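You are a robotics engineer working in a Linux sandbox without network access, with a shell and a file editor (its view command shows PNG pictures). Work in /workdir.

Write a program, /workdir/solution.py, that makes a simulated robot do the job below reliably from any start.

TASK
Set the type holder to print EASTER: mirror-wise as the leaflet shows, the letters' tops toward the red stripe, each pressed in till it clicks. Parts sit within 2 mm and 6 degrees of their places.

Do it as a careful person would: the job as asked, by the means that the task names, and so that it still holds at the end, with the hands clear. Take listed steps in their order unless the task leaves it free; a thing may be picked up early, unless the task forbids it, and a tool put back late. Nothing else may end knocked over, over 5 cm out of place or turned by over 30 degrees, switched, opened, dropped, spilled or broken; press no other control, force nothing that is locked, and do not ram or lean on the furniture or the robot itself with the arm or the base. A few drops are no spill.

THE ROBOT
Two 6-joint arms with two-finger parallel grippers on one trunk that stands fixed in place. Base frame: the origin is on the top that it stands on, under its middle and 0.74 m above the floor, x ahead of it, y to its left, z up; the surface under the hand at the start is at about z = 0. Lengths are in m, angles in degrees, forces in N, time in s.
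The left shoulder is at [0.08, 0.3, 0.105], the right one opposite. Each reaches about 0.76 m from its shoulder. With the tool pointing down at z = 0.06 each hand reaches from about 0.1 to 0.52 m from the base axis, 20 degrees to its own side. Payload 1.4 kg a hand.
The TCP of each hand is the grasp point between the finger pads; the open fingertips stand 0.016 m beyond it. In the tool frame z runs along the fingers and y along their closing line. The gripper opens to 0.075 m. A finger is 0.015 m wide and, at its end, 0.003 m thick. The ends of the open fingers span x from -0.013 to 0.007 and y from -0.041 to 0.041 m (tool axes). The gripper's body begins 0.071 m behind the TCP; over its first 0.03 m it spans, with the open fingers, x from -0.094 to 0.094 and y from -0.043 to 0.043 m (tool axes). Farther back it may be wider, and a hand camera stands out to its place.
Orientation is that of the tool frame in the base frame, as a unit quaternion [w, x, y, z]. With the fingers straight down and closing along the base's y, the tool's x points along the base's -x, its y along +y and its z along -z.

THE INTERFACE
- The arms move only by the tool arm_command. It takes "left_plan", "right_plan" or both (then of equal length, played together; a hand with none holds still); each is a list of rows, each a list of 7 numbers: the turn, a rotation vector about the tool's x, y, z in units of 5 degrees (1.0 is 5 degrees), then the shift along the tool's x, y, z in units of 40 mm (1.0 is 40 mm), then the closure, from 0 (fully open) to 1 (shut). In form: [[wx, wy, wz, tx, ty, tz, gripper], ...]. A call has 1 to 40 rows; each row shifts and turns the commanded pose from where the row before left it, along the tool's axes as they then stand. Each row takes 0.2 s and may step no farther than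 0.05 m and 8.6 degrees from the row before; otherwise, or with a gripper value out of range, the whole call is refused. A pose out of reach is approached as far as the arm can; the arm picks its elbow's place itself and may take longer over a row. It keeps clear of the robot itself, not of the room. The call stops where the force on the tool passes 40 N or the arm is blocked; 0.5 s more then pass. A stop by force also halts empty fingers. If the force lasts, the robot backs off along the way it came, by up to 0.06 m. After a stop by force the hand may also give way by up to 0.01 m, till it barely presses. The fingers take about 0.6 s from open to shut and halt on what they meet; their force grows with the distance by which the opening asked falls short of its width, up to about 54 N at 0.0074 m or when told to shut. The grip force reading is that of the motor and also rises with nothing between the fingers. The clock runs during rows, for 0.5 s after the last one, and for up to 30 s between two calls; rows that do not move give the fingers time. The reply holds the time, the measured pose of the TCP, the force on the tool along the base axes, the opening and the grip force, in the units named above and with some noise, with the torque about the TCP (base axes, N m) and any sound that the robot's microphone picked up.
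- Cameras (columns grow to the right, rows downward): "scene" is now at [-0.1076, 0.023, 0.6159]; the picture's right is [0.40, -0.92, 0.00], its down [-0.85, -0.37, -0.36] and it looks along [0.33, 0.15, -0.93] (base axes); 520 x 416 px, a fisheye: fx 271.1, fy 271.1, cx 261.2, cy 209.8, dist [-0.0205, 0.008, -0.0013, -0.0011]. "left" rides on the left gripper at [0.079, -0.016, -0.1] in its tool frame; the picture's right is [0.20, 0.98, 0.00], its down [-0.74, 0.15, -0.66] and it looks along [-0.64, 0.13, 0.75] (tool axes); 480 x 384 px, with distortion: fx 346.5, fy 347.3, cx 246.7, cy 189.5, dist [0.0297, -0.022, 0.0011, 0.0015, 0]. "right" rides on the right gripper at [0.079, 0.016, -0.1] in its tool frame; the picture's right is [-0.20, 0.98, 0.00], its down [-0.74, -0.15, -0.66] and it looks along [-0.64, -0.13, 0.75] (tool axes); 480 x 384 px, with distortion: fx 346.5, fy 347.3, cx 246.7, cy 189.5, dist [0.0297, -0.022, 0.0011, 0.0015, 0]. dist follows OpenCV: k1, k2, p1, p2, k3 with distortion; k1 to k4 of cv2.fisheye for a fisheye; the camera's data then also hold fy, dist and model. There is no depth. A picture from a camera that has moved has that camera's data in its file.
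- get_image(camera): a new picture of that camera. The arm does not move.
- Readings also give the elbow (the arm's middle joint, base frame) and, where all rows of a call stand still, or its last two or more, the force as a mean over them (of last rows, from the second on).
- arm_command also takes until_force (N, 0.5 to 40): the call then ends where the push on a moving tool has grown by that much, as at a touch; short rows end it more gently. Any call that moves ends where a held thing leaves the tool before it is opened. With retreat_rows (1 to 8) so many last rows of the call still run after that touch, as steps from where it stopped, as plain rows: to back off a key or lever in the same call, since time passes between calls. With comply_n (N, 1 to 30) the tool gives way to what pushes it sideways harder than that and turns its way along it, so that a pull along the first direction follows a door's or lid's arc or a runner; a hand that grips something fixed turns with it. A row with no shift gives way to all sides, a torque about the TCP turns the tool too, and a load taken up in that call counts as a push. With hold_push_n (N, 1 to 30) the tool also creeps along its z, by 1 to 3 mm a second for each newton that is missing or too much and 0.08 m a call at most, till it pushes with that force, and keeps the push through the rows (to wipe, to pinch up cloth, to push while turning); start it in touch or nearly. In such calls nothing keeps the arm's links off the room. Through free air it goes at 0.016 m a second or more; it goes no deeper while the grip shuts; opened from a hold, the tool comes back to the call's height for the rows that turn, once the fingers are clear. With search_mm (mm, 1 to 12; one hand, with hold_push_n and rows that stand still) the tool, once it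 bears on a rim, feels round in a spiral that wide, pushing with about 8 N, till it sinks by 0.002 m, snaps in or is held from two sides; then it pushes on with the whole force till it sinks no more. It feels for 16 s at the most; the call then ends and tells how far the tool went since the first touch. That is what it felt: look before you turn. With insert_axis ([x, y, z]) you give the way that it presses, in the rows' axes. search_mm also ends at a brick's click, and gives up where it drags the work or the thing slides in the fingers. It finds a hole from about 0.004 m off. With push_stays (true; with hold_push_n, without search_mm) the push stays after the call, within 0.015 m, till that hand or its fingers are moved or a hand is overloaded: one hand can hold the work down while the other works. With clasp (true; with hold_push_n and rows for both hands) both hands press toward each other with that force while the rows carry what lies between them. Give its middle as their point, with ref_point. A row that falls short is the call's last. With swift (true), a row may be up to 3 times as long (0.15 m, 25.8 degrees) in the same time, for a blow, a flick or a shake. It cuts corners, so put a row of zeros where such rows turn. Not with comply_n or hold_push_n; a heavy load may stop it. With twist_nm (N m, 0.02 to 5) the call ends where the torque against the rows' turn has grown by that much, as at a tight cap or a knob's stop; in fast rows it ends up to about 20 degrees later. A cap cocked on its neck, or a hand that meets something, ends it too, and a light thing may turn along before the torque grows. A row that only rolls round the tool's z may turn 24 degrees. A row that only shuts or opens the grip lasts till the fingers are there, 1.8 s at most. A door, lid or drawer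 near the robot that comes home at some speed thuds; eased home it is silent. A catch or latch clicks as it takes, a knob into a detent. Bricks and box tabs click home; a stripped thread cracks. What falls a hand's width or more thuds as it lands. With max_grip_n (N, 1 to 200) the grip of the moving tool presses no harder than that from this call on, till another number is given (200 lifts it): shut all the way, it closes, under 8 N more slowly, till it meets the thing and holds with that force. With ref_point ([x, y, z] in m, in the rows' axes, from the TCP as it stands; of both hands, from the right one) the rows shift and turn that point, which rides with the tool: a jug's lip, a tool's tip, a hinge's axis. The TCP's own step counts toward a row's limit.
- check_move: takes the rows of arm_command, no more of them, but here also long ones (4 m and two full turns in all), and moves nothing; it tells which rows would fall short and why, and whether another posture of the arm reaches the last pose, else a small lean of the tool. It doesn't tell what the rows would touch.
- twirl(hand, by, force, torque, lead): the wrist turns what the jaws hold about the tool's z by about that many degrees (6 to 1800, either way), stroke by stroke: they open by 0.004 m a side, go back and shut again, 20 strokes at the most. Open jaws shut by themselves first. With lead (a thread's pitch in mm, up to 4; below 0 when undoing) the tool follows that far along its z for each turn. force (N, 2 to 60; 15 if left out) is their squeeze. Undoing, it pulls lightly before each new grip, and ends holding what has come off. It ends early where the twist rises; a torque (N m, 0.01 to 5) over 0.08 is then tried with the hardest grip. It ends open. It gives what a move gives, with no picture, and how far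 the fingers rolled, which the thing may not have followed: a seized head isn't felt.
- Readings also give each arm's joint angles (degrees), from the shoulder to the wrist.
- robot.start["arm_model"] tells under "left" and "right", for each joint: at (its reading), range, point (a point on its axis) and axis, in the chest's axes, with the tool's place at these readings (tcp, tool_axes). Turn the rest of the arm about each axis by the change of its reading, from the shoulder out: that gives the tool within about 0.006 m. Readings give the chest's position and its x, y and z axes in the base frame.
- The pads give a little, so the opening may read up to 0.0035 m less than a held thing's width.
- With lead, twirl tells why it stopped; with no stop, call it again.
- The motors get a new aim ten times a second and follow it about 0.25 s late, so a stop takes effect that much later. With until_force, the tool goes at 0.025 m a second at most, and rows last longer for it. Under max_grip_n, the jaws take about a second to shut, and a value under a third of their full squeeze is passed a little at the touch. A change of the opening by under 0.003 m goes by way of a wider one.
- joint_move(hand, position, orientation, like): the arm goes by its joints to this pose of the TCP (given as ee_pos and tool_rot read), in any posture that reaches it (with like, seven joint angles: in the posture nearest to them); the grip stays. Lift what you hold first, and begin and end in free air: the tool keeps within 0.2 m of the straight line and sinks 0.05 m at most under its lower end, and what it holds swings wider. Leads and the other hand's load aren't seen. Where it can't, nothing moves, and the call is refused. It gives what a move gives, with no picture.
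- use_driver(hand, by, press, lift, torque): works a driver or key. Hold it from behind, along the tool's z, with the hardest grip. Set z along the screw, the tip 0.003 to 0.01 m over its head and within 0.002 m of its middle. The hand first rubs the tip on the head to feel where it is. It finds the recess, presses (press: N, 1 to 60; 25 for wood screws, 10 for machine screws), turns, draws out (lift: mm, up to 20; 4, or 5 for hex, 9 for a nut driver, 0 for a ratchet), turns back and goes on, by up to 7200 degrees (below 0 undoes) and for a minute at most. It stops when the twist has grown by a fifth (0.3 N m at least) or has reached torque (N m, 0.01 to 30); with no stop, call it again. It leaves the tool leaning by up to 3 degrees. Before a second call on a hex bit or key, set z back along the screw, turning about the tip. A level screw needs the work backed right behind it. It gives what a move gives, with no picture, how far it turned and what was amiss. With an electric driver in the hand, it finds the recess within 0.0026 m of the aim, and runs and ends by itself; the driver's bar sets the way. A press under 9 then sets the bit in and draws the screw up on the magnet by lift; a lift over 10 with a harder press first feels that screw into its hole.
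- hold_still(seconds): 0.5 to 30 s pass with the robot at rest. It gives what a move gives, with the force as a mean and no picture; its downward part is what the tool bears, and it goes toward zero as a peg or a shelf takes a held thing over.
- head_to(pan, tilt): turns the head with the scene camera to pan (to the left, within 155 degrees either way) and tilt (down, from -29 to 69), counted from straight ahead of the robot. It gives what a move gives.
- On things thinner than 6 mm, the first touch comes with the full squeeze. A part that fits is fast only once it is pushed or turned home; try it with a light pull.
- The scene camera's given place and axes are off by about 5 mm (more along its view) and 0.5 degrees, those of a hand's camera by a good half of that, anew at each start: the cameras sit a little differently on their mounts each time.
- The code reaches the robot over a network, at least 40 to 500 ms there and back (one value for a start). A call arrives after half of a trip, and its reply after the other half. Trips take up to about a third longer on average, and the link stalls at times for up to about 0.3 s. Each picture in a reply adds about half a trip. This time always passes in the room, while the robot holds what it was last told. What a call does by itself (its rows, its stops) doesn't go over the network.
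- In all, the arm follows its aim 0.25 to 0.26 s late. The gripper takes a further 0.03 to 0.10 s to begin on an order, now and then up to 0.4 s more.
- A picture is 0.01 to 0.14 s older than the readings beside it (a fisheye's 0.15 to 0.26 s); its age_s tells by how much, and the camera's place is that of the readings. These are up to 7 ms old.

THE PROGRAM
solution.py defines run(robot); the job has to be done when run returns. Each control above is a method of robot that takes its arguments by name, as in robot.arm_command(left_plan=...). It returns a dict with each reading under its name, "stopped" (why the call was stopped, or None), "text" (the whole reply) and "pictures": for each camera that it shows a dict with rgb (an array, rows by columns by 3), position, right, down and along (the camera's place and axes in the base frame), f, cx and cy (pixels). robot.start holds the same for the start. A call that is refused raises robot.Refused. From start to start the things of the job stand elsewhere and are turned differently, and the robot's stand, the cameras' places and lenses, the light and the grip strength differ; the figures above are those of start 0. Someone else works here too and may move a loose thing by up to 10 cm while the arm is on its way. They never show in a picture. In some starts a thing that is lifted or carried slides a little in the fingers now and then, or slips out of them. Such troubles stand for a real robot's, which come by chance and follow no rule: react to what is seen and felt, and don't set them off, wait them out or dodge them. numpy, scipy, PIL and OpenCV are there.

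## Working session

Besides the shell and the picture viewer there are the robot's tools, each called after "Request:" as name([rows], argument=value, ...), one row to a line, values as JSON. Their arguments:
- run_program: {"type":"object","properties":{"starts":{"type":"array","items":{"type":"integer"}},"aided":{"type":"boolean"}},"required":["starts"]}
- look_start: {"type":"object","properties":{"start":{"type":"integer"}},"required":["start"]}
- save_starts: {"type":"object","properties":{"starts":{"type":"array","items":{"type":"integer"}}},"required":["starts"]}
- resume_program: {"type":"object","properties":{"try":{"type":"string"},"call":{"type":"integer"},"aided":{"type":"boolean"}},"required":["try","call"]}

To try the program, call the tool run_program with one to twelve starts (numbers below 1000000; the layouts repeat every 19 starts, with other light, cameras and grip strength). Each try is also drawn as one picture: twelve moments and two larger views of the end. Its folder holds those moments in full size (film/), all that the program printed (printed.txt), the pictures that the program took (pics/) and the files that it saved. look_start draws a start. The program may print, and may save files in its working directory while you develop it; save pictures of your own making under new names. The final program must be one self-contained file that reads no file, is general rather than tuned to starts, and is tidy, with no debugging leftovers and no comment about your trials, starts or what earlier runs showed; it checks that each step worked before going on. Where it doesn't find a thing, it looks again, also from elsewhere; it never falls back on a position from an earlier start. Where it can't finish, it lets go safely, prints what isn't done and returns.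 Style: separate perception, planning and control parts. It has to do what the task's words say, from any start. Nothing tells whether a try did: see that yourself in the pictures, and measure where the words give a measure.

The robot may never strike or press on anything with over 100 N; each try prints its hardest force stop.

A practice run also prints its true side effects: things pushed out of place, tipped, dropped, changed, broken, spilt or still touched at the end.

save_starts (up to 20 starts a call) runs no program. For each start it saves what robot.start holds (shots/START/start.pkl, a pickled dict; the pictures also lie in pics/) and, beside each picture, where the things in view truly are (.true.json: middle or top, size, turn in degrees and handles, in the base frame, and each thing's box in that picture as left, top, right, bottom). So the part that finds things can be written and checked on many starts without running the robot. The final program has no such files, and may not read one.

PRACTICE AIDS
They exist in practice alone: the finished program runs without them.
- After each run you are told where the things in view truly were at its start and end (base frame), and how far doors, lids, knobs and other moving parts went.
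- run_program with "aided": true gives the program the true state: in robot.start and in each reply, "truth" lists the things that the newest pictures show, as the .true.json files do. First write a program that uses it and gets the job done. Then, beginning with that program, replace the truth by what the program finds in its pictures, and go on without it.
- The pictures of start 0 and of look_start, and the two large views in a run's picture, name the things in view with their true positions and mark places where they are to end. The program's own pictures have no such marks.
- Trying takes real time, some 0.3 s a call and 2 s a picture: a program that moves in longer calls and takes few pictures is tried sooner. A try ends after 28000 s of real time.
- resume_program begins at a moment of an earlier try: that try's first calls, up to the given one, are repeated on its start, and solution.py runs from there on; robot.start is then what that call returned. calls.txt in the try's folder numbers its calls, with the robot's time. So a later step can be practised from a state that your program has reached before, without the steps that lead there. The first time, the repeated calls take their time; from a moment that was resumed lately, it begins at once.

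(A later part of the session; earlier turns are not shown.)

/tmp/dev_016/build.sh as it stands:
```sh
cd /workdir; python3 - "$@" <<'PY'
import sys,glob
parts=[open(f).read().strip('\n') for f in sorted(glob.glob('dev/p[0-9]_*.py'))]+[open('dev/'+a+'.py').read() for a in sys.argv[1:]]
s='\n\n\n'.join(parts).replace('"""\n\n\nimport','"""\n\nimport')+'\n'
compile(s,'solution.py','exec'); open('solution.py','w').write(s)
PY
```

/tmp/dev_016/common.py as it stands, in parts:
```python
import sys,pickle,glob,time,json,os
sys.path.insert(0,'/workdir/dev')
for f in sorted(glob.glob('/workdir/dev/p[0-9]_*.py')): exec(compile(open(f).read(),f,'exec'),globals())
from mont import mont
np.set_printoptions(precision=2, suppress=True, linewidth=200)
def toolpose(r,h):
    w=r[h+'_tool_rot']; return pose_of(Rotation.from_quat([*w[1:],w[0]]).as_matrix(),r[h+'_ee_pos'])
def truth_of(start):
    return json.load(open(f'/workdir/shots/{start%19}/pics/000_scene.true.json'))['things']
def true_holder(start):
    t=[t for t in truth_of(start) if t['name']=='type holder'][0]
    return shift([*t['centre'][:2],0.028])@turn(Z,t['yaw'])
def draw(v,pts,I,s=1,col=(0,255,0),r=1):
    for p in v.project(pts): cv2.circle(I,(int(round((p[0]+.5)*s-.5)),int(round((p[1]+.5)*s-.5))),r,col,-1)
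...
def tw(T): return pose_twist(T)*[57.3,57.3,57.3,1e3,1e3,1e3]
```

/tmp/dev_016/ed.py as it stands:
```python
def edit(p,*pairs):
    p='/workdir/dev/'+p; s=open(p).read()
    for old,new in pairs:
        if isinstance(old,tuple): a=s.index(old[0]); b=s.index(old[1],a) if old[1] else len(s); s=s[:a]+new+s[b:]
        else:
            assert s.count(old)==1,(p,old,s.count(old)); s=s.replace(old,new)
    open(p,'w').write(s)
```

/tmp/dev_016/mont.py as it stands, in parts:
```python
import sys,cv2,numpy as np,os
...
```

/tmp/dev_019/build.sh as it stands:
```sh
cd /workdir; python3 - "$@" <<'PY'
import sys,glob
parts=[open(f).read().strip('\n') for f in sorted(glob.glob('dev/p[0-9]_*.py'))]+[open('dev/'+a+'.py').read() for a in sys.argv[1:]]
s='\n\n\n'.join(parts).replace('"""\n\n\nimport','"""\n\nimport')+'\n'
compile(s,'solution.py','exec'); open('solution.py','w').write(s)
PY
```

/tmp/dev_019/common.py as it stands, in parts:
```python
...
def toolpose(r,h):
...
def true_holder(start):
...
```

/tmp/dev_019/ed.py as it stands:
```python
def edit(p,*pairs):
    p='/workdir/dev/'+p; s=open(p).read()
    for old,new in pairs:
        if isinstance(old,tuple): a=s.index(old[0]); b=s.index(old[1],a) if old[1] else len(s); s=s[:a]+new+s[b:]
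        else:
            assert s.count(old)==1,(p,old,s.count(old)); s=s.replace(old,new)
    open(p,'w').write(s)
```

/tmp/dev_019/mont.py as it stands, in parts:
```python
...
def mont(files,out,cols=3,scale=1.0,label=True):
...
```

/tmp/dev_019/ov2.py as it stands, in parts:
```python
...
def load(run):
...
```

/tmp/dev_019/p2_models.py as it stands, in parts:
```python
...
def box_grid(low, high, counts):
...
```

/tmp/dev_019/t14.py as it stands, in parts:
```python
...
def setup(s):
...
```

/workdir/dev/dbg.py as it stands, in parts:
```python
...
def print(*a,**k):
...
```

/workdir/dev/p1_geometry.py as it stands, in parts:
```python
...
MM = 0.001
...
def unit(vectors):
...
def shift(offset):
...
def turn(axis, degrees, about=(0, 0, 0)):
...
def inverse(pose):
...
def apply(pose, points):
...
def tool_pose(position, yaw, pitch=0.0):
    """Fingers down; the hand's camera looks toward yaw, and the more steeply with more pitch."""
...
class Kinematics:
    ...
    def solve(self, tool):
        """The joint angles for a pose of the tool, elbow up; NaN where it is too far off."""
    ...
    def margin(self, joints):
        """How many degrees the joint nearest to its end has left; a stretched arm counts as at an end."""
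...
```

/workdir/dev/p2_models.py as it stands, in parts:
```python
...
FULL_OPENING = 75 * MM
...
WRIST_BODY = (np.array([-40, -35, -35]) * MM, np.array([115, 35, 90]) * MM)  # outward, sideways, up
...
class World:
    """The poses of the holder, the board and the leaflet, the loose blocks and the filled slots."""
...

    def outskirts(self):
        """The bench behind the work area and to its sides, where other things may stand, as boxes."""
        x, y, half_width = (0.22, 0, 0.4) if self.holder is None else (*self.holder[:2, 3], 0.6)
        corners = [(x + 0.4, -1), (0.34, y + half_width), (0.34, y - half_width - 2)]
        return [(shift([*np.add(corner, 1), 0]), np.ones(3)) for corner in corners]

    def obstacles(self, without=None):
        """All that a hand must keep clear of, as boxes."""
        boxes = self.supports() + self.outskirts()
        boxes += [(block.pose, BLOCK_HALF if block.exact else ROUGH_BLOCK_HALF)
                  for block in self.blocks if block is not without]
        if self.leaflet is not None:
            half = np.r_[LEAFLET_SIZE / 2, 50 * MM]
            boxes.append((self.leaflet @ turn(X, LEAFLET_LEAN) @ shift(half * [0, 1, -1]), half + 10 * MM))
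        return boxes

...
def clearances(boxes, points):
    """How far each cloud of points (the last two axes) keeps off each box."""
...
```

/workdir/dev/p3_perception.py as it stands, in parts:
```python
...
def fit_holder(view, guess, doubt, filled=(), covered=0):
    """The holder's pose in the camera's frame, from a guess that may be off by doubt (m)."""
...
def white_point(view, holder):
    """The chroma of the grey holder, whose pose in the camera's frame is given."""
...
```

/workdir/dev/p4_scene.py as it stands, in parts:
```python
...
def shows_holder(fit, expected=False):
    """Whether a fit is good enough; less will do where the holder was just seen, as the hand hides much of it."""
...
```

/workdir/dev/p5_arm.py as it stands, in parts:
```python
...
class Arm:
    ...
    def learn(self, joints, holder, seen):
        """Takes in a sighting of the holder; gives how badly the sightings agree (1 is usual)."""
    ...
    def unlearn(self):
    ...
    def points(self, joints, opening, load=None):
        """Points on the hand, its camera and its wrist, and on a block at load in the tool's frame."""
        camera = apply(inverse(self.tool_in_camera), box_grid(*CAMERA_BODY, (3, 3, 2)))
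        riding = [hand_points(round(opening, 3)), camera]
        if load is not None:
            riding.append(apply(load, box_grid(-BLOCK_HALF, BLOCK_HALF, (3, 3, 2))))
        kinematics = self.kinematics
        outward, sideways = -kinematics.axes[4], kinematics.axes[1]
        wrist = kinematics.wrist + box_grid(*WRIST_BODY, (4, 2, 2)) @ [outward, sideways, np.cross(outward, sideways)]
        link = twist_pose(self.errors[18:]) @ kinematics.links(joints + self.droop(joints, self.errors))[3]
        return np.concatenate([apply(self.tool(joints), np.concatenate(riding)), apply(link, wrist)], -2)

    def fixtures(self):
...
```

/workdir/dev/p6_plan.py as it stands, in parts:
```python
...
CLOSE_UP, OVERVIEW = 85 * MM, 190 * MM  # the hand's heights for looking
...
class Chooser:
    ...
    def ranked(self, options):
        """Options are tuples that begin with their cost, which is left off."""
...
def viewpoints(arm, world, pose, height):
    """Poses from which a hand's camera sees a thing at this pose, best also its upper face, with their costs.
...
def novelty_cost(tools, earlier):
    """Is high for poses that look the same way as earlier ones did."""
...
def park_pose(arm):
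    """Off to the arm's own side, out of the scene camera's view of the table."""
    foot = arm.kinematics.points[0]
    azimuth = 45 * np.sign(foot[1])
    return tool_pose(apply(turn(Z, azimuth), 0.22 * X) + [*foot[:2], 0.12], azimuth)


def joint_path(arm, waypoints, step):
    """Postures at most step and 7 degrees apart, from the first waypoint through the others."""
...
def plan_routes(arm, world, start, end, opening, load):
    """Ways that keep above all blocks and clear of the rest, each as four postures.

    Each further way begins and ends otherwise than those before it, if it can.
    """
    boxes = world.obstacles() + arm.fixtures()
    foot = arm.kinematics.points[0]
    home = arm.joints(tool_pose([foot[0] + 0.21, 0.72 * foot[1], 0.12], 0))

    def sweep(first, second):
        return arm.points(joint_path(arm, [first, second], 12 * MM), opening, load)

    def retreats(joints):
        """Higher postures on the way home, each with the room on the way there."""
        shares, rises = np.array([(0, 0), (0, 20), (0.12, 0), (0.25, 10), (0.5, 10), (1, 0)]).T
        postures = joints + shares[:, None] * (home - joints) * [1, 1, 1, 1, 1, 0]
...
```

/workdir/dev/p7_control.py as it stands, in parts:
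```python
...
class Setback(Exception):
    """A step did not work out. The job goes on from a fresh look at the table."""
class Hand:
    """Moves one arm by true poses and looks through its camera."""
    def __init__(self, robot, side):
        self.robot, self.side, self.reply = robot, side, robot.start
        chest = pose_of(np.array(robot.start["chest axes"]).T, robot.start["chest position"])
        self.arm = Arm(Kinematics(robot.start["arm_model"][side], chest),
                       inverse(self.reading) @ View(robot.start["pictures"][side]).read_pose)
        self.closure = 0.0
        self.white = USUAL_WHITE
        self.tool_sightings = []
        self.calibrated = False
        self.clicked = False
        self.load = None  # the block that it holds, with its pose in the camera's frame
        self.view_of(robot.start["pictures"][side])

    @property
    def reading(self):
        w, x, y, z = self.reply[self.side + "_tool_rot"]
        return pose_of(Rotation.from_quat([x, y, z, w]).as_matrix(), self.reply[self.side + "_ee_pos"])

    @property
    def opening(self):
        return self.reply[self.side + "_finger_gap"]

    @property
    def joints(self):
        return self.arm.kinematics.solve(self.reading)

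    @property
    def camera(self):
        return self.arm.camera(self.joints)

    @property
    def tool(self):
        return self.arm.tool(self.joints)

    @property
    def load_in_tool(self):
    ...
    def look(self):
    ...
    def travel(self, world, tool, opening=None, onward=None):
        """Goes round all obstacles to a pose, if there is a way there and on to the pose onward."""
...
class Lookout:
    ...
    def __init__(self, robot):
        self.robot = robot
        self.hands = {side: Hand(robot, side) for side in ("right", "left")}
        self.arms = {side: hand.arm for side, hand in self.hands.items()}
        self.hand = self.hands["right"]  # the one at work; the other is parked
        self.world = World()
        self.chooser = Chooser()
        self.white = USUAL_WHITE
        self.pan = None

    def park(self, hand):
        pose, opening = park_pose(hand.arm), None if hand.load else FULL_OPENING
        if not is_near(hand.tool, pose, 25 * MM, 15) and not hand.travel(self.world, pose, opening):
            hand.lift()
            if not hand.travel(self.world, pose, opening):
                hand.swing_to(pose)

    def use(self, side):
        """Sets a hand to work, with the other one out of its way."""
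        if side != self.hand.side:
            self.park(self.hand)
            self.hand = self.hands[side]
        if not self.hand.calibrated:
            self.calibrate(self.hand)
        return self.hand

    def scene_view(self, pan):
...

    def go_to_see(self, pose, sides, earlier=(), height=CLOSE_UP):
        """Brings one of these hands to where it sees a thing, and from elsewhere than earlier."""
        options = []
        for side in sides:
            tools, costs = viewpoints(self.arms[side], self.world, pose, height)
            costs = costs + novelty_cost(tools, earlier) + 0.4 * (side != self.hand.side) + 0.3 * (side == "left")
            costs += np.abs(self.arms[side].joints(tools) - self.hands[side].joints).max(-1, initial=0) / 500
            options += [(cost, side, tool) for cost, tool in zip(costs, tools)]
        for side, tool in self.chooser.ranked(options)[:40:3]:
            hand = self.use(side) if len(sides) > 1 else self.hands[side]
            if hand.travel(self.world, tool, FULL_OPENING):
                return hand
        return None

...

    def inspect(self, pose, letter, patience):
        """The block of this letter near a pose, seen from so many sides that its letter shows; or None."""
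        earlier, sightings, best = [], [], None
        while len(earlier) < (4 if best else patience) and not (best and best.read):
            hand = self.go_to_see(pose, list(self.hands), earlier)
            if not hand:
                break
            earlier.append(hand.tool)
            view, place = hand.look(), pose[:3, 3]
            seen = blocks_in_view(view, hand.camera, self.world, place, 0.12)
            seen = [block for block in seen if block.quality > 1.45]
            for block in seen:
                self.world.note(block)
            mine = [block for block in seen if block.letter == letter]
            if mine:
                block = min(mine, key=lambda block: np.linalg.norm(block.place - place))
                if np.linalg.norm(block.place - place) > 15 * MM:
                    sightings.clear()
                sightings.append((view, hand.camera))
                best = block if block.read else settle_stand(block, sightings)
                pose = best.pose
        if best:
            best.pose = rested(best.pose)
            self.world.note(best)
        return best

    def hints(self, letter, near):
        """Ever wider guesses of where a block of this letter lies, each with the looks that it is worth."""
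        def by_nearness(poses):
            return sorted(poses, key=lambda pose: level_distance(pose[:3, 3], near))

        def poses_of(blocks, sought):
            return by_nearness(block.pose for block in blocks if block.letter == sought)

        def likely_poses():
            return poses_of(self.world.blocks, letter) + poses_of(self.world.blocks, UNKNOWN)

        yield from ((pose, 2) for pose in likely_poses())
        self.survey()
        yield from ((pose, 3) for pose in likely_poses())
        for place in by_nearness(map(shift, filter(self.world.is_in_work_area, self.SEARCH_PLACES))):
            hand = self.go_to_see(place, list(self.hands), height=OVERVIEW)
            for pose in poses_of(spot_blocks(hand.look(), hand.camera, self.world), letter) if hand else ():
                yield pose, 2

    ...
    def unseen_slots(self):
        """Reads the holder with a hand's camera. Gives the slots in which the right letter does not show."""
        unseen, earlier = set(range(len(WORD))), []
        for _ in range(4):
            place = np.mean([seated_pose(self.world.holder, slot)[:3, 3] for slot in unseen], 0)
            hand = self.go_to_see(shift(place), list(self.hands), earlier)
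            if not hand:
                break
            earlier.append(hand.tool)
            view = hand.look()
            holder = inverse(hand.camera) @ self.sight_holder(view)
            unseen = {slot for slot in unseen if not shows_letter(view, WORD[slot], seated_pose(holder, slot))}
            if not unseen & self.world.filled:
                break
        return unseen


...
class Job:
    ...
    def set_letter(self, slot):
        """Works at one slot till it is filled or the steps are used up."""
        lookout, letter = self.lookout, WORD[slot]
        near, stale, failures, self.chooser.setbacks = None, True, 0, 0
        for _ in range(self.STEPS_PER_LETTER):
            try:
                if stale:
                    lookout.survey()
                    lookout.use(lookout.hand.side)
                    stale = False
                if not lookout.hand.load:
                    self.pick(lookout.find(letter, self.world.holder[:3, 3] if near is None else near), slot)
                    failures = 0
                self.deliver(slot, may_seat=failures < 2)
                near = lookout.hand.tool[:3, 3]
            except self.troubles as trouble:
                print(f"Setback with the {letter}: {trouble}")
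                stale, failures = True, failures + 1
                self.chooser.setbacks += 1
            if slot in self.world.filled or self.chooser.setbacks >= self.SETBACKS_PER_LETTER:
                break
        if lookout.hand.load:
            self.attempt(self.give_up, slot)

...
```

```bash
cd /workdir && head -8 runs/020_start129/dbg.txt | cut -c1-200; head -8 runs/020_start127/dbg.txt | cut -c1-200; for d in runs/020_*; do echo $d $(head -8 $d/dbg.txt | grep -E "travel left" | cut -c1-50 | tr '\n' ' '); done; grep -h "travel left (2..,4..,120" runs/018_*/dbg.txt | awk '{print $6}' | sort | uniq -c; cd dev; cat > t26.py <<'E'
from ov2 import *
for run in sys.argv[1:]:
    st=pickle.load(open(f'/workdir/runs/{run}/start.pkl','rb'))
    class R: start=st
    h=Hand(R,'left'); w=World(); a=h.arm
    print(run,h.tool[:3,3],a.kinematics.points[0])
    P=park_pose(a); boxes=w.obstacles()+a.fixtures()
    for T in (h.tool,P):
        print(clearances(boxes,a.points(a.joints(T),0.075))*1e3, a.points(a.joints(T),0.075).max(0))
    print(len(list(plan_routes(a,w,h.joints,a.joints(P),0.075,None))))
E
python3 t26.py 020_start129 020_start127 020_start121
```

```text
   travel right (216,-456,120 y-45 p0) False
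    #1 2s r 5  (397,-297,147 y0 p1) F [2.4, 0.0, 0.3] gap 75.0  right hand out of reach, approached as far as the arm can: row 4 (row 4: joint 4 at its end (1 is at the shoulder); short by 0.006 m and
   travel right (216,-456,120 y-45 p0) False
   travel left (216,456,120 y45 p0) False
    #3 5s l 5  (403,299,144 y0 p1) F [-1.2, -0.1, -1.1] gap 75.1 
   travel left (216,456,120 y45 p0) False
   #7 holder 0.89 539 True
  survey [ -90.2  249.6 -171.3] True True A(212,-401) R(369,-129) E(369,145) Y(323,-385) T(326,-201) P(227,-320) E(57,-150) S(166,-174)
   travel right (216,-455,120 y-45 p0) False
    #1 2s r 5  (402,-295,140 y1 p1) F [-3.4, -0.2, -1.5] gap 74.8  right hand out of reach, approached as far as the arm can: row 4 (row 4: joint 4 at its end (1 is at the shoulder); short by 0.007 m 
   travel right (216,-455,120 y-45 p0) False
   travel left (216,456,120 y45 p0) False
    #3 5s l 5  (396,296,146 y0 p1) F [-1.3, 0.1, -0.9] gap 75.2 
   travel left (216,456,120 y45 p0) False
   #7 holder 0.89 537 True
  survey [ -89.9  262.1 -165. ] True True T(257,-451) Y(335,-380) S(379,-165) P(240,-315) E(349,-86) E(179,-128) R(182,74) A(150,-215)
runs/020_start114 travel left (215,456,120 y45 p0) False travel left (215,456,120 y45 p0) False
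runs/020_start118 travel left (216,456,120 y45 p0) False travel left (216,456,120 y45 p0) False
runs/020_start121 travel left (216,456,120 y45 p0) False travel left (216,456,120 y45 p0) False
runs/020_start123 travel left (215,455,120 y45 p0) False travel left (215,455,120 y45 p0) False
runs/020_start125 travel left (215,456,120 y45 p0) False travel left (215,456,120 y45 p0) False
runs/020_start126 travel left (216,456,120 y45 p0) False travel left (216,456,120 y45 p0) False
runs/020_start127 travel left (216,456,120 y45 p0) False travel left (216,456,120 y45 p0) False
runs/020_start129 travel left (216,456,120 y45 p0) False travel left (216,456,120 y45 p0) False
runs/020_start130 travel left (216,456,120 y45 p0) False travel left (216,456,120 y45 p0) False
runs/020_start131 travel left (216,456,120 y45 p0) False travel left (216,456,120 y45 p0) False
runs/020_start143 travel left (215,456,120 y45 p0) False travel left (215,456,120 y45 p0) False
runs/020_start150 travel left (215,456,120 y45 p0) False travel left (215,456,120 y45 p0) False
     39 False
     35 True
020_start129 [0.4  0.3  0.11] [0.06 0.3  0.06]
[ 94.31 123.81  36.31 634.66 267.57 250.57 209.05 434.66 195.57 494.66] [0.5  0.36 0.32]
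[104.   294.99  14.99 754.45 326.45 309.45  92.   554.45  72.51 614.45] [0.33 0.56 0.32]
0
020_start127 [0.4  0.3  0.11] [0.06 0.3  0.06]
[ 97.58 130.75  39.04 631.75 268.36 251.36 209.84 431.75 196.36 491.75] [0.49 0.36 0.32]
[104.   295.09  15.09 763.81 335.81 318.81  92.   563.81  70.18 623.81] [0.32 0.56 0.32]
0
020_start121 [0.39 0.3  0.12] [0.06 0.3  0.06]
[103.54 132.62  38.99 631.98 267.27 250.27 211.7  431.98 195.27 491.98] [0.49 0.36 0.32]
[104.   295.18  15.18 763.32 335.32 318.32  92.   563.32  66.35 623.32] [0.32 0.56 0.32]
0
```

```bash
cd /workdir && python3 - <<'E'
import sys; sys.path.insert(0,'dev')
from mont import mont
import cv2
ims=[cv2.resize(cv2.imread(f'shots/{s}/pics/000_{c}.png'),(640,512)) for s in (16,11) for c in ('scene','left')]
ims+=[cv2.resize(cv2.imread(f),(640,512)) for f in ('runs/020_start130/film/'+sorted(__import__('os').listdir('runs/020_start130/film'))[k] for k in (1,-1))]
mont(ims,'view/m.png',3)
E
ls runs/020_start130/film
```

```text
00_0s.png
01_16s.png
02_46s.png
03_79s.png
04_98s.png
05_125s.png
06_149s.png
07_194s.png
08_218s.png
09_261s.png
10_296s.png
11_360s.png
```

View /workdir/view/m.png

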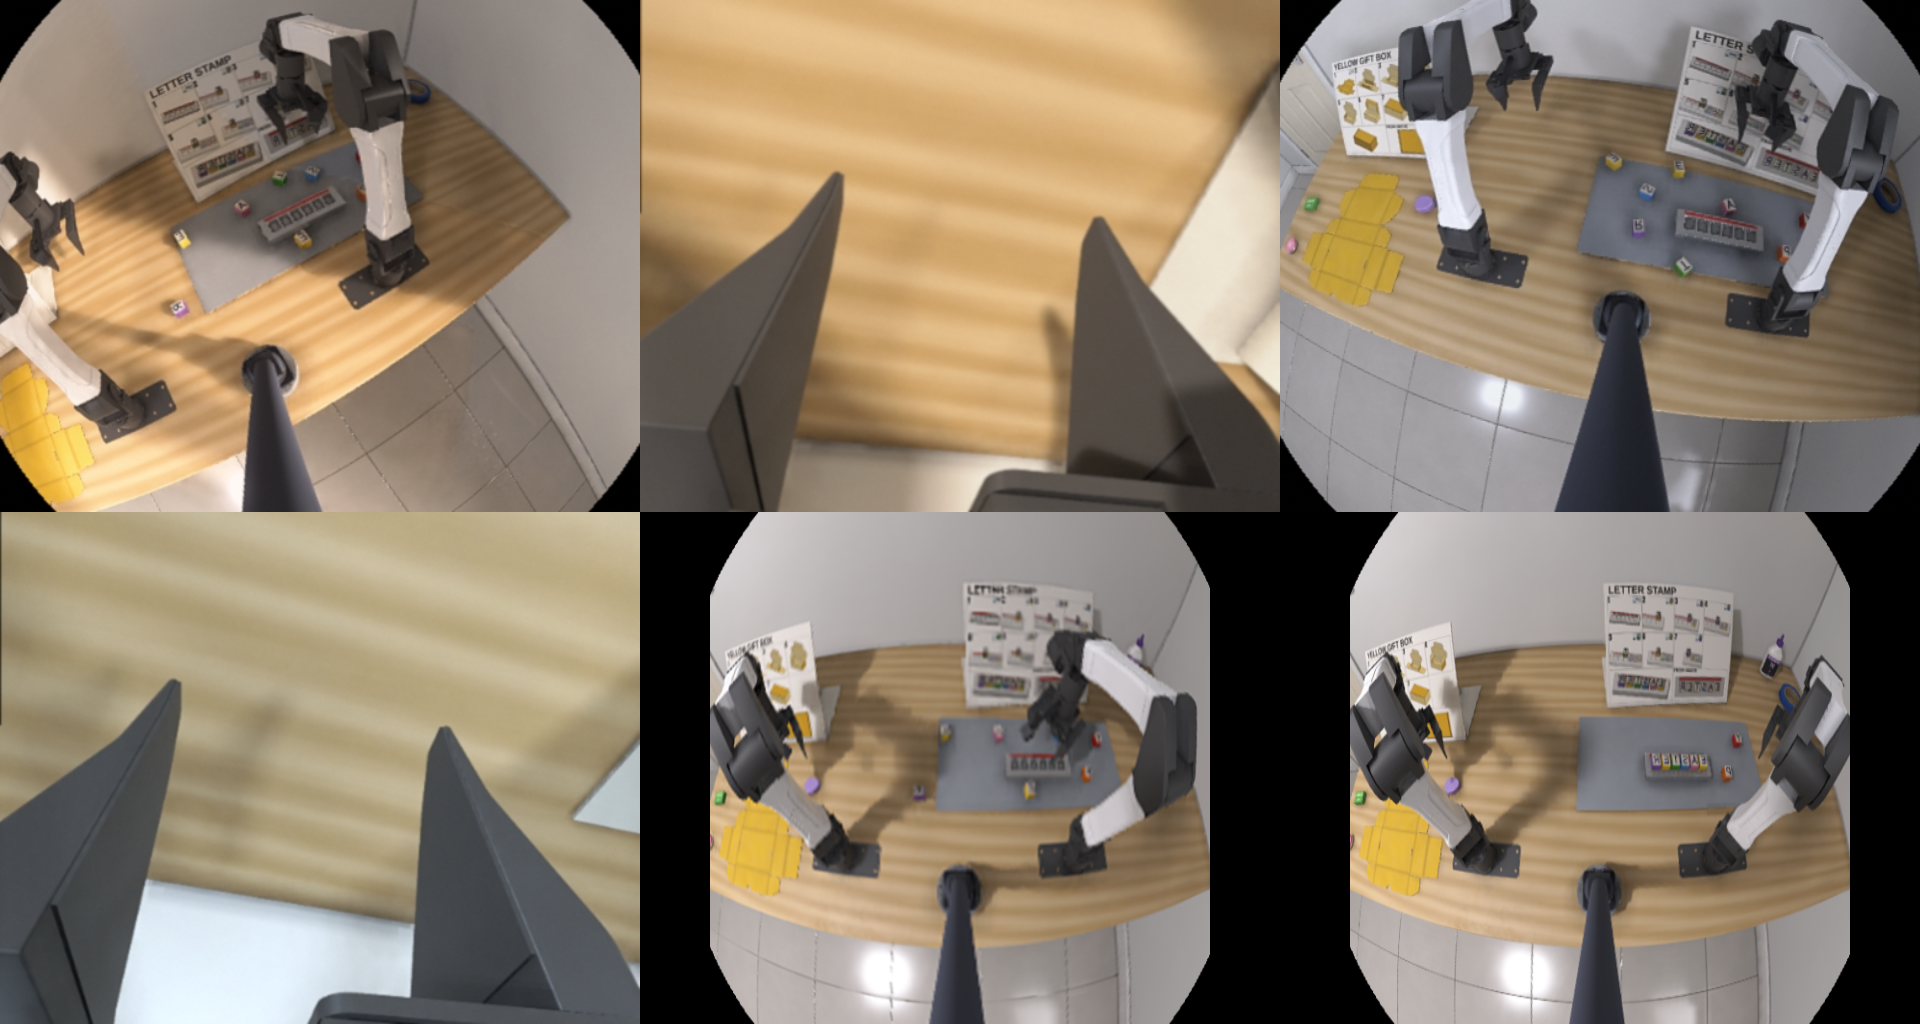

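```bash
cd /workdir/dev && cat > t27.py <<'E'
from t14 import *
arms,w=setup(16); a=arms['left']; f=a.kinematics.points[0]
for z in (0.10,0.12,0.15):
    print(z,[(r,round(float(a.margin(tool_pose(apply(turn(Z,45),r*X)+[*f[:2],z],45))),1)) for r in (0.12,0.14,0.16,0.18,0.2,0.22)])
print(a.kinematics.limits)
for r in (0.14,0.16,0.18,0.22):
    T=tool_pose(apply(turn(Z,45),r*X)+[*f[:2],0.12],45); j=a.joints(T); print(r,j,clearances(a.fixtures(),a.points(j,0.075))*1e3)
print(sorted({tuple(np.round(true_holder(s)[:2,3],3)) for s in range(19)}))
E
cd ..; python3 dev/t27.py
```

```text
0.1 [(0.12, 13.0), (0.14, 14.9), (0.16, 16.3), (0.18, 17.3), (0.2, 18.0), (0.22, 18.3)]
0.12 [(0.12, 8.5), (0.14, 10.3), (0.16, 11.7), (0.18, 12.7), (0.2, 13.4), (0.22, 13.7)]
0.15 [(0.12, 2.0), (0.14, 3.7), (0.16, 5.0), (0.18, 6.0), (0.2, 6.6), (0.22, 6.9)]
[[-148.  173.]
 [ -88.  118.]
 [   2.  175.]
 [ -88.   88.]
 [   2.  178.]
 [-118.  118.]]
0.14 [-44.99 -19.5  121.81  77.69  90.     0.01] [277.14 260.14  92.   505.14  56.27 565.14]
0.16 [-44.99 -14.98 118.69  76.28  90.     0.01] [291.29 274.29  92.   519.29  56.27 579.29]
0.18 [-44.99 -10.52 115.26  75.26  90.     0.01] [305.43 288.43  92.   533.43  61.85 593.43]
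0.22 [-44.99  -1.75 107.47  74.28  90.     0.01] [333.71 316.71  92.   561.71  69.07 621.71]
[(np.float64(0.215), np.float64(-0.17)), (np.float64(0.215), np.float64(-0.12)), (np.float64(0.265), np.float64(-0.22)), (np.float64(0.265), np.float64(-0.17)), (np.float64(0.265), np.float64(-0.12)), (np.float64(0.265), np.float64(-0.07)), (np.float64(0.265), np.float64(-0.02)), (np.float64(0.315), np.float64(-0.22)), (np.float64(0.315), np.float64(-0.17)), (np.float64(0.315), np.float64(-0.12)), (np.float64(0.315), np.float64(-0.07)), (np.float64(0.315), np.float64(0.03))]
```

```bash
cd /workdir/dev && cat > /tmp/e3.py <<'E'
import sys; sys.path.insert(0,'/workdir/dev')
from ed import edit
edit('p2_models.py',
 (("""    def outskirts(self):""","""    def obstacles("""),
'''    def outskirts(self):
        """The bench behind the work area and to its sides, where other things may stand or lean, as boxes."""
        x, y, half_width = (0.22, 0, 0.4) if self.holder is None else (*self.holder[:2, 3], 0.62)
        corners = [shift([x + 0.4, -1, 0])]
        corners += [shift([x + 0.07, edge, 0]) @ turn(Y, 22) for edge in (y + half_width, y - half_width - 2)]
        return [(corner @ shift([1, 1, 0]), np.ones(3)) for corner in corners]

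'''))
E
python3 /tmp/e3.py; cat > t28.py <<'E'
from t14 import *
def room(a,w,r):
    if r is None: return None
    return round(float(clearances(w.outskirts(),a.points(joint_path(a,list(r),0.01),0.075)).min()*1e3))
S={s:setup(s) for s in (11,17,16,13,0,9,12)}
for rad,az in ((0.22,45),(0.19,45),(0.19,55),(0.17,55)):
  print(rad,az)
  for s,(arms,w) in S.items():
    st=pickle.load(open(f'shots/{s}/start.pkl','rb')); out=[]
    for side,a in arms.items():
        f=a.kinematics.points[0]; z=az*np.sign(f[1]); P=a.joints(tool_pose(apply(turn(Z,z),rad*X)+[*f[:2],0.12],z))
        j0=a.kinematics.solve(toolpose(st,side))
        r=next(plan_routes(a,World(),j0,P,0.075,None),None); out+=[side,'first',room(a,World(),r),room(a,w,r)]
        T,c=viewpoints(a,w,w.holder,CLOSE_UP); g=[a.joints(T[i]) for i in np.argsort(c)[:12:3]]
        out+=['out',[room(a,w,next(plan_routes(a,w,P,x,0.075,None),None)) for x in g]]
    print('  ',s,w.holder[:2,3],*out)
E
cd ..; python3 dev/t28.py
```

```text
0.22 45
   11 [ 0.21 -0.17] right first None None out [179, 178, 197, 191] left first 3 13 out [13, 13, 13, 13]
   17 [ 0.21 -0.12] right first None None out [147, 147, 147, 147] left first 3 30 out [23, 22, 30, 23]
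   16 [ 0.27 -0.22] right first None None out [220, 237, 233, 224] left first 3 37 out [26, 13, 17, 17]
   13 [ 0.27 -0.17] right first None None out [197, 197, 197, 197] left first 3 49 out [14, 15, 12, 17]
   0 [ 0.27 -0.02] right first None None out [80, 81, 83, 80] left first 3 102 out [86, 82, 93, 84]
   9 [ 0.32 -0.22] right first None None out [231, 246, 247, 231] left first 3 39 out [19, 18, 21, 19]
   12 [0.32 0.03] right first None None out [76, 77, 76, 76] left first 3 149 out [138, 129, 130, 145]
0.19 45
   11 [ 0.21 -0.17] right first None None out [192, 192, 218, 210] left first 12 25 out [24, 24, 24, 24]
   17 [ 0.21 -0.12] right first None None out [169, 169, 169, 169] left first 12 45 out [37, 18, 21, 21]
   16 [ 0.27 -0.22] right first None None out [225, 244, 247, 228] left first 12 38 out [20, 21, 24, 15]
   13 [ 0.27 -0.17] right first None None out [212, 213, 218, 218] left first 12 57 out [14, 12, 21, 13]
   0 [ 0.27 -0.02] right first None None out [99, 102, 103, 102] left first 12 117 out [102, 100, 109, 100]
   9 [ 0.32 -0.22] right first None None out [234, 246, 268, 232] left first 12 39 out [14, 16, 16, 14]
   12 [0.32 0.03] right first None None out [93, 94, 92, 92] left first 12 163 out [154, 146, 144, 161]
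0.19 55
   11 [ 0.21 -0.17] right first None None out [184, 184, 184, 184] left first 11 24 out [17, 17, 16, 17]
   17 [ 0.21 -0.12] right first None None out [141, 142, 141, 141] left first 11 45 out [28, 10, 18, 14]
   16 [ 0.27 -0.22] right first None None out [224, 234, 234, 228] left first 11 38 out [34, 12, 18, 18]
   13 [ 0.27 -0.17] right first None None out [190, 190, 190, 190] left first 12 54 out [14, 19, 13, 19]
   0 [ 0.27 -0.02] right first None None out [89, 93, 96, 93] left first 12 113 out [97, 90, 105, 94]
   9 [ 0.32 -0.22] right first None None out [233, 236, 236, 232] left first 11 39 out [22, 14, 27, 15]
   12 [0.32 0.03] right first None None out [82, 84, 83, 82] left first 12 163 out [150, 139, 133, 155]
0.17 55
   11 [ 0.21 -0.17] right first None None out [197, 198, 200, 200] left first 13 26 out [21, 21, 22, 22]
   17 [ 0.21 -0.12] right first None None out [154, 154, 154, 154] left first 13 47 out [39, 17, 20, 23]
   16 [ 0.27 -0.22] right first None None out [226, 245, 250, 229] left first 13 38 out [17, 17, 15, 17]
   13 [ 0.27 -0.17] right first None None out [201, 201, 201, 201] left first 13 59 out [12, 14, 21, 14]
   0 [ 0.27 -0.02] right first None None out [100, 106, 106, 103] left first 13 119 out [107, 102, 116, 102]
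   9 [ 0.32 -0.22] right first None None out [234, 246, 250, 232] left first 13 39 out [18, 14, 17, 14]
   12 [0.32 0.03] right first None None out [92, 96, 94, 93] left first 13 166 out [159, 147, 146, 167]
```

```bash
cd /workdir/dev && cat > t29.py <<'E'
from t14 import *
arms,w=setup(11); st=pickle.load(open(f'shots/11/start.pkl','rb'))
for side,a in arms.items():
    f=a.kinematics.points[0]; z=50*np.sign(f[1]); P=a.joints(tool_pose(apply(turn(Z,z),0.19*X)+[*f[:2],0.12],z))
    j0=a.kinematics.solve(toolpose(st,side)); home=a.joints(tool_pose([f[0] + 0.21, 0.72 * f[1], 0.12], 0))
    print(side,j0,home,P)
    B=World().obstacles()+a.fixtures()
    for A,C in ((j0,home),(home,P)):
        print(clearances(B,a.points(joint_path(a,[A,C],0.012),0.075)).min(0)*1e3)
E
cd ..; python3 dev/t29.py
```

```text
right [11.96 25.96 73.89 81.63 89.8  11.96] [ 18.31  -0.98 106.67  74.31  90.    18.3 ] [-49.99  -8.31 113.37  74.93  90.     0.01]
[104.    60.91 546.71 115.01 154.05 159.41 346.71 166.1  406.71  79.38]
[104.   181.02 546.71 -16.81 154.05 159.41 346.71  92.   406.71  69.41]
left [ 0.28 25.76 75.79 79.94 89.65  0.27] [ 18.28  -0.99 106.68  74.3   90.    18.28] [-50.01  -8.3  113.38  74.92  90.    -0.01]
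[ 96.91 130.83  38.13 551.42 152.94 159.18 166.1  351.42  80.07 411.42]
[104.   241.53  14.76 551.42 152.94 159.18  92.   351.42  56.72 411.42]
```

```bash
cd /workdir/dev && cat > t29.py <<'E'
from t14 import *
arms,w=setup(11); st=pickle.load(open(f'shots/11/start.pkl','rb'))
for side,a in arms.items():
    k=a.kinematics; print(side,k.at,'\n',np.c_[k.axes,k.points],k.wrist)
    j0=k.solve(toolpose(st,side)); p=a.points(j0,0.075)[-16:]; print(p.min(0),p.max(0),a.tool(j0)[:3,3])
E
cd ..; python3 dev/t29.py
```

```text
right [11.96 26.04 73.78 81.71 89.81 12.  ] 
 [[ 0.    0.    1.    0.06 -0.3   0.06]
 [-0.21  0.98  0.    0.08 -0.3   0.1 ]
 [-0.21  0.98  0.    0.19 -0.27  0.34]
 [-0.21  0.98  0.    0.44 -0.22  0.36]
 [-0.98 -0.21  0.03  0.48 -0.21  0.28]
 [-0.03 -0.   -1.    0.44 -0.22  0.25]] [ 0.44 -0.22  0.29]
[ 0.39 -0.26  0.25] [ 0.56 -0.16  0.38] [ 0.39 -0.22  0.12]
left [ 0.34 25.75 75.84 79.87 89.72  0.3 ] 
 [[ 0.    0.   -1.    0.06  0.3   0.06]
 [ 0.01  1.    0.    0.08  0.3   0.1 ]
 [ 0.01  1.    0.    0.19  0.3   0.34]
 [ 0.01  1.    0.    0.45  0.3   0.35]
 [ 1.   -0.01 -0.03  0.48  0.3   0.28]
 [ 0.03  0.    1.    0.44  0.3   0.24]] [0.45 0.3  0.28]
[0.33 0.26 0.19] [0.49 0.33 0.32] [0.4  0.3  0.11]
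```

```bash
cd /workdir/dev && cat > /tmp/e4.py <<'E'
import sys; sys.path.insert(0,'/workdir/dev')
from ed import edit
edit('p5_arm.py',
 ("""        outward, sideways = -kinematics.axes[4], kinematics.axes[1]
        wrist = kinematics.wrist + box_grid(*WRIST_BODY, (4, 2, 2)) @ [outward, sideways, np.cross(outward, sideways)]
""","""        outward, up = unit(kinematics.points[[4, 3]] - kinematics.wrist)
        wrist = kinematics.wrist + box_grid(*WRIST_BODY, (4, 2, 2)) @ [outward, np.cross(up, outward), up]
"""))
edit('p2_models.py',("(0.22, 0, 0.4) if self.holder is None","(0.24, 0, 0.42) if self.holder is None"),("turn(Y, 22)","turn(Y, 25)"))
edit('p6_plan.py',("azimuth = 45 * np.sign(foot[1])","azimuth = 50 * np.sign(foot[1])"),("0.22 * X) + [*foot[:2], 0.12]","0.18 * X) + [*foot[:2], 0.12]"),
 ("[foot[0] + 0.21, 0.72 * foot[1], 0.12]","[foot[0] + 0.19, 0.74 * foot[1], 0.12]"))
E
python3 /tmp/e4.py; cd ..; python3 dev/t29.py | grep -A0 -E "^\[ ?0\.[0-9]+ +-?0.[0-9]+ +0.[0-9]+ *\] \["; sed -i 's/for rad,az in .*/for rad,az in ((0.18,50),):/; s/for s in (11,17,16,13,0,9,12)/for s in range(19)/' dev/t28.py; python3 dev/t28.py
```

```text
[ 0.39 -0.26  0.25] [ 0.56 -0.16  0.38] [ 0.39 -0.22  0.12]
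--
[0.4  0.26 0.24] [0.56 0.33 0.37] [0.4  0.3  0.11]
0.18 50
   0 [ 0.27 -0.02] right first 27 100 out [105, 108, 111, 108] left first 27 103 out [80, 84, 87, 84]
   1 [ 0.32 -0.07] right first 27 151 out [153, 153, 152, 157] left first 27 113 out [75, 74, 77, 77]
   2 [ 0.32 -0.12] right first 27 151 out [183, 182, 182, 183] left first 27 95 out [48, 60, 53, 59]
   3 [ 0.32 -0.12] right first 27 151 out [181, 181, 182, 185] left first 27 95 out [48, 49, 58, 60]
   4 [ 0.32 -0.07] right first 27 151 out [152, 152, 152, 153] left first 27 113 out [77, 75, 77, 77]
   5 [ 0.32 -0.12] right first 27 150 out [187, 184, 182, 186] left first 27 95 out [57, 52, 61, 56]
   6 [ 0.27 -0.02] right first 27 100 out [105, 109, 107, 108] left first 27 103 out [80, 83, 88, 84]
   7 [ 0.27 -0.07] right first 27 101 out [138, 137, 137, 137] left first 27 84 out [56, 58, 57, 59]
   8 [ 0.27 -0.12] right first 27 100 out [169, 169, 169, 171] left first 27 63 out [30, 28, 30, 30]
   9 [ 0.32 -0.22] right first 27 151 out [234, 246, 258, 232] left first 27 39 out [11, 18, 20, 19]
   10 [ 0.32 -0.17] right first 27 150 out [217, 217, 219, 216] left first 27 86 out [35, 36, 34, 40]
   11 [ 0.21 -0.17] right first 27 56 out [194, 195, 208, 208] left first 27 17 out [21, 21, 21, 21]
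   12 [0.32 0.03] right first 27 124 out [97, 101, 99, 98] left first 27 148 out [127, 134, 129, 131]
   13 [ 0.27 -0.17] right first 27 100 out [208, 208, 208, 208] left first 27 50 out [20, 13, 15, 13]
   14 [ 0.32 -0.17] right first 27 153 out [217, 218, 217, 217] left first 27 86 out [35, 36, 33, 40]
   15 [ 0.27 -0.17] right first 27 101 out [208, 208, 208, 208] left first 27 50 out [21, 13, 15, 14]
   16 [ 0.27 -0.22] right first 27 101 out [225, 245, 249, 229] left first 27 38 out [23, 24, 26, 11]
   17 [ 0.21 -0.12] right first 27 53 out [158, 158, 158, 158] left first 27 34 out [12, 13, 12, 14]
   18 [ 0.32 -0.17] right first 28 151 out [218, 217, 217, 217] left first 27 86 out [35, 36, 34, 40]
```

```bash
cd /workdir/dev && cat > /tmp/e5.py <<'E'
import sys; sys.path.insert(0,'/workdir/dev')
from ed import edit
edit('p7_control.py',
 ("""        self.calibrated = False
""","""        self.calibrated = False
        self.failed_calibrations = 0
"""),
 ("""        self.arms = {side: hand.arm for side, hand in self.hands.items()}
""",""),
 ("""    def park(self, hand):
""",'''    @property
    def arms(self):
        """The arms to work with: one that keeps failing to learn its errors leaves the work to the other."""
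        fewest = min(hand.failed_calibrations for hand in self.hands.values())
        return {side: hand.arm for side, hand in self.hands.items()
                if hand.calibrated or hand.failed_calibrations < fewest + 2}

    def start_afresh(self):
        """Forgets the setbacks so far."""
        self.chooser.setbacks = 0
        for hand in self.hands.values():
            hand.failed_calibrations = 0

    def park(self, hand):
'''),
 ("""        if not self.hand.calibrated:
            self.calibrate(self.hand)
        return self.hand
""","""        if not self.hand.calibrated and not self.calibrate(self.hand):
            self.hand.arm.unlearn()
            self.hand.failed_calibrations += 1
            raise Setback(f"the {side} hand can't find the holder from enough sides")
        return self.hand
"""),
 (("""    def go_to_see(""","""    def inspect(self"""),
'''    def ranked_viewpoints(self, arms, pose, earlier, height):
        """Some good ways to see a thing, from elsewhere than earlier: (side, the tool's pose)."""
        options = []
        for side, arm in arms.items():
            tools, costs = viewpoints(arm, self.world, pose, height)
            costs = costs + novelty_cost(tools, earlier) + 0.4 * (side != self.hand.side) + 0.3 * (side == "left")
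            costs += np.abs(arm.joints(tools) - self.hands[side].joints).max(-1, initial=0) / 500
            options += [(cost, side, tool) for cost, tool in zip(costs, tools)]
        return self.chooser.ranked(options)[:40:3]

    def go_to_see(self, pose, earlier=(), height=CLOSE_UP):
        """Brings a hand to where it sees a thing, and gives that hand; or None."""
        for side, tool in self.ranked_viewpoints(self.arms, pose, earlier, height):
            if self.use(side).travel(self.world, tool, FULL_OPENING):
                return self.hand
        return None

    def calibrate(self, hand):
        """Shows a hand the holder from several sides, so that it learns where it truly is. Tells whether it did."""
        arm, holder, earlier = hand.arm, self.world.holder, []
        arm.unlearn()
        for along in (0, 30, -30, 0, 50, -50, 0):
            stops = self.ranked_viewpoints({hand.side: arm}, holder @ shift(along * MM * X), earlier, CLOSE_UP)
            if not any(hand.travel(self.world, tool, FULL_OPENING) for _, tool in stops):
                continue
            earlier.append(hand.tool)
            view = hand.look()
            fit = fit_holder(view, inverse(hand.camera) @ holder, (9 if arm.sightings else 18) * MM, self.world.filled)
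            if shows_holder(fit):
                if arm.learn(hand.joints, holder, fit.pose) > 4:
                    break
                hand.white = white_point(view, fit.pose)
                hand.calibrated = len(arm.sightings) == 4
            if hand.calibrated or len(earlier) > len(arm.sightings) + 1:
                break
        return hand.calibrated

'''),
 ("self.go_to_see(pose, list(self.hands), earlier)","self.go_to_see(pose, earlier)"),
 ("self.go_to_see(place, list(self.hands), height=OVERVIEW)","self.go_to_see(place, height=OVERVIEW)"),
 ("self.go_to_see(shift(place), list(self.hands), earlier)","self.go_to_see(shift(place), earlier)"),
 ("""        near, stale, failures, self.chooser.setbacks = None, True, 0, 0
""","""        near, stale, failures = None, True, 0
        lookout.start_afresh()
"""),
 ("""                    lookout.use(lookout.hand.side)
""",""),
)
E
python3 /tmp/e5.py; grep -n "def calibrate" -B2 -A3 p7_control.py | head -3; cd ..; sh dev/build.sh; awk 'length>120{print FILENAME": "FNR": "length}' dev/p[0-9]_*.py; (python3 dev/t14.py 0 1 2 3 4 5 6 7 8 9 > /tmp/a.txt & python3 dev/t14.py 10 11 12 13 14 15 16 17 18 > /tmp/b.txt; wait); cat /tmp/a.txt /tmp/b.txt | grep -E "start|NO|unseen|picks| l\(" | cut -c1-220; sh dev/build.sh dbg
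```

```text
269-        return None
270-
271:    def calibrate(self, hand):
start 0
   E l(0.20,0.23 y-18 p7)>SEAT(0.27,0.02 y-90 p7)
   R l(0.29,0.16 y-53 p-15)>SEAT(0.27,0.05 y-90 p-15)
   7 picks 8.4s
start 1
   E l(0.18,0.05 y-163 p22)>(0.17,0.05 y-30 p-45) r(0.18,0.04 y150 p0)>SEAT(0.32,-0.14 y90 p0)
   E l(0.34,0.24 y-44 p0)>(0.30,0.08 y-135 p0) r(0.30,0.08 y-45 p0)>SEAT(0.32,-0.03 y90 p0)
   9 picks 17.0s
start 2
   7 picks 16.8s
start 3
   E l(0.23,0.16 y16 p0)>(0.26,0.08 y45 p0) r(0.26,0.08 y-45 p0)>SEAT(0.32,-0.08 y90 p0)
   R l(0.18,-0.13 y165 p30)>(0.17,-0.12 y-15 p-45) r(0.18,-0.12 y165 p0)>SEAT(0.32,-0.05 y90 p0)
   8 picks 17.2s
start 4
   S l(0.39,0.23 y-75 p-15)>SEAT(0.32,-0.08 y-90 p-15)
   R l(0.35,0.14 y-115 p-15)>SEAT(0.32,0.00 y-90 p-15)
   8 picks 15.4s
start 5
   S l(0.42,0.13 y28 p-23)>SEAT(0.32,-0.13 y-90 p-23)
   R l(0.34,0.14 y81 p-7)>SEAT(0.32,-0.05 y-90 p-7)
   6 picks 13.7s
start 6
   7 picks 7.5s
start 7
   E l(0.38,0.08 y30 p-15)>SEAT(0.27,-0.03 y-90 p-15)
   R l(0.43,0.18 y79 p-15)>SEAT(0.27,0.00 y-90 p-15)
   6 picks 6.8s
start 8
   A unseen
   T l(0.16,-0.01 y-167 p-38)>(0.11,-0.04 y30 p30) r(0.10,-0.04 y30 p0)>SEAT(0.27,-0.11 y90 p0)
   E l(0.22,0.21 y86 p0)>(0.22,0.12 y-90 p0) r(0.22,0.12 y180 p0)>SEAT(0.27,-0.08 y90 p0)
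   R l(0.37,0.05 y60 p-15)>SEAT(0.27,-0.05 y-90 p-15)
   7 picks 9.4s
start 9
   T unseen
   E l(0.43,0.04 y-137 p0)>(0.34,-0.04 y-135 p0) r(0.34,-0.04 y45 p0)>SEAT(0.32,-0.18 y90 p0)
   7 picks 15.6s
start 10
   E l(0.22,0.11 y43 p-23)>SEAT(0.32,-0.12 y-90 p-23)
   6 picks 13.7s
start 11
   7 picks 10.2s
start 12
   E l(0.25,-0.12 y-149 p-7)>SEAT(0.32,-0.04 y-90 p-7)
   T l(0.44,0.14 y-70 p-15)>SEAT(0.32,0.05 y-90 p-15)
   R l(0.41,0.31 y-10 p0)>(0.38,0.24 y75 p0) l(0.38,0.24 y-105 p-15)>SEAT(0.32,0.10 y-90 p-15)
   8 picks 15.5s
start 13
   T unseen
   5 picks 7.9s
start 14
   6 picks 13.7s
start 15
   A unseen
   E l(0.39,0.15 y-126 p0)>(0.34,0.04 y45 p0) r(0.34,0.04 y135 p0)>SEAT(0.27,-0.13 y90 p0)
   7 picks 10.2s
start 16
   6 picks 10.4s
start 17
   S r(0.10,-0.04 y164 p-23)>(0.18,0.04 y135 p-15) l(0.17,0.05 y-45 p-45)>(0.19,0.04 y15 p30) r(0.18,0.04 y15 p0)>SEAT(0.21,-0.13 y90 p0)
   10 picks 13.1s
start 18
   6 picks 12.9s
```

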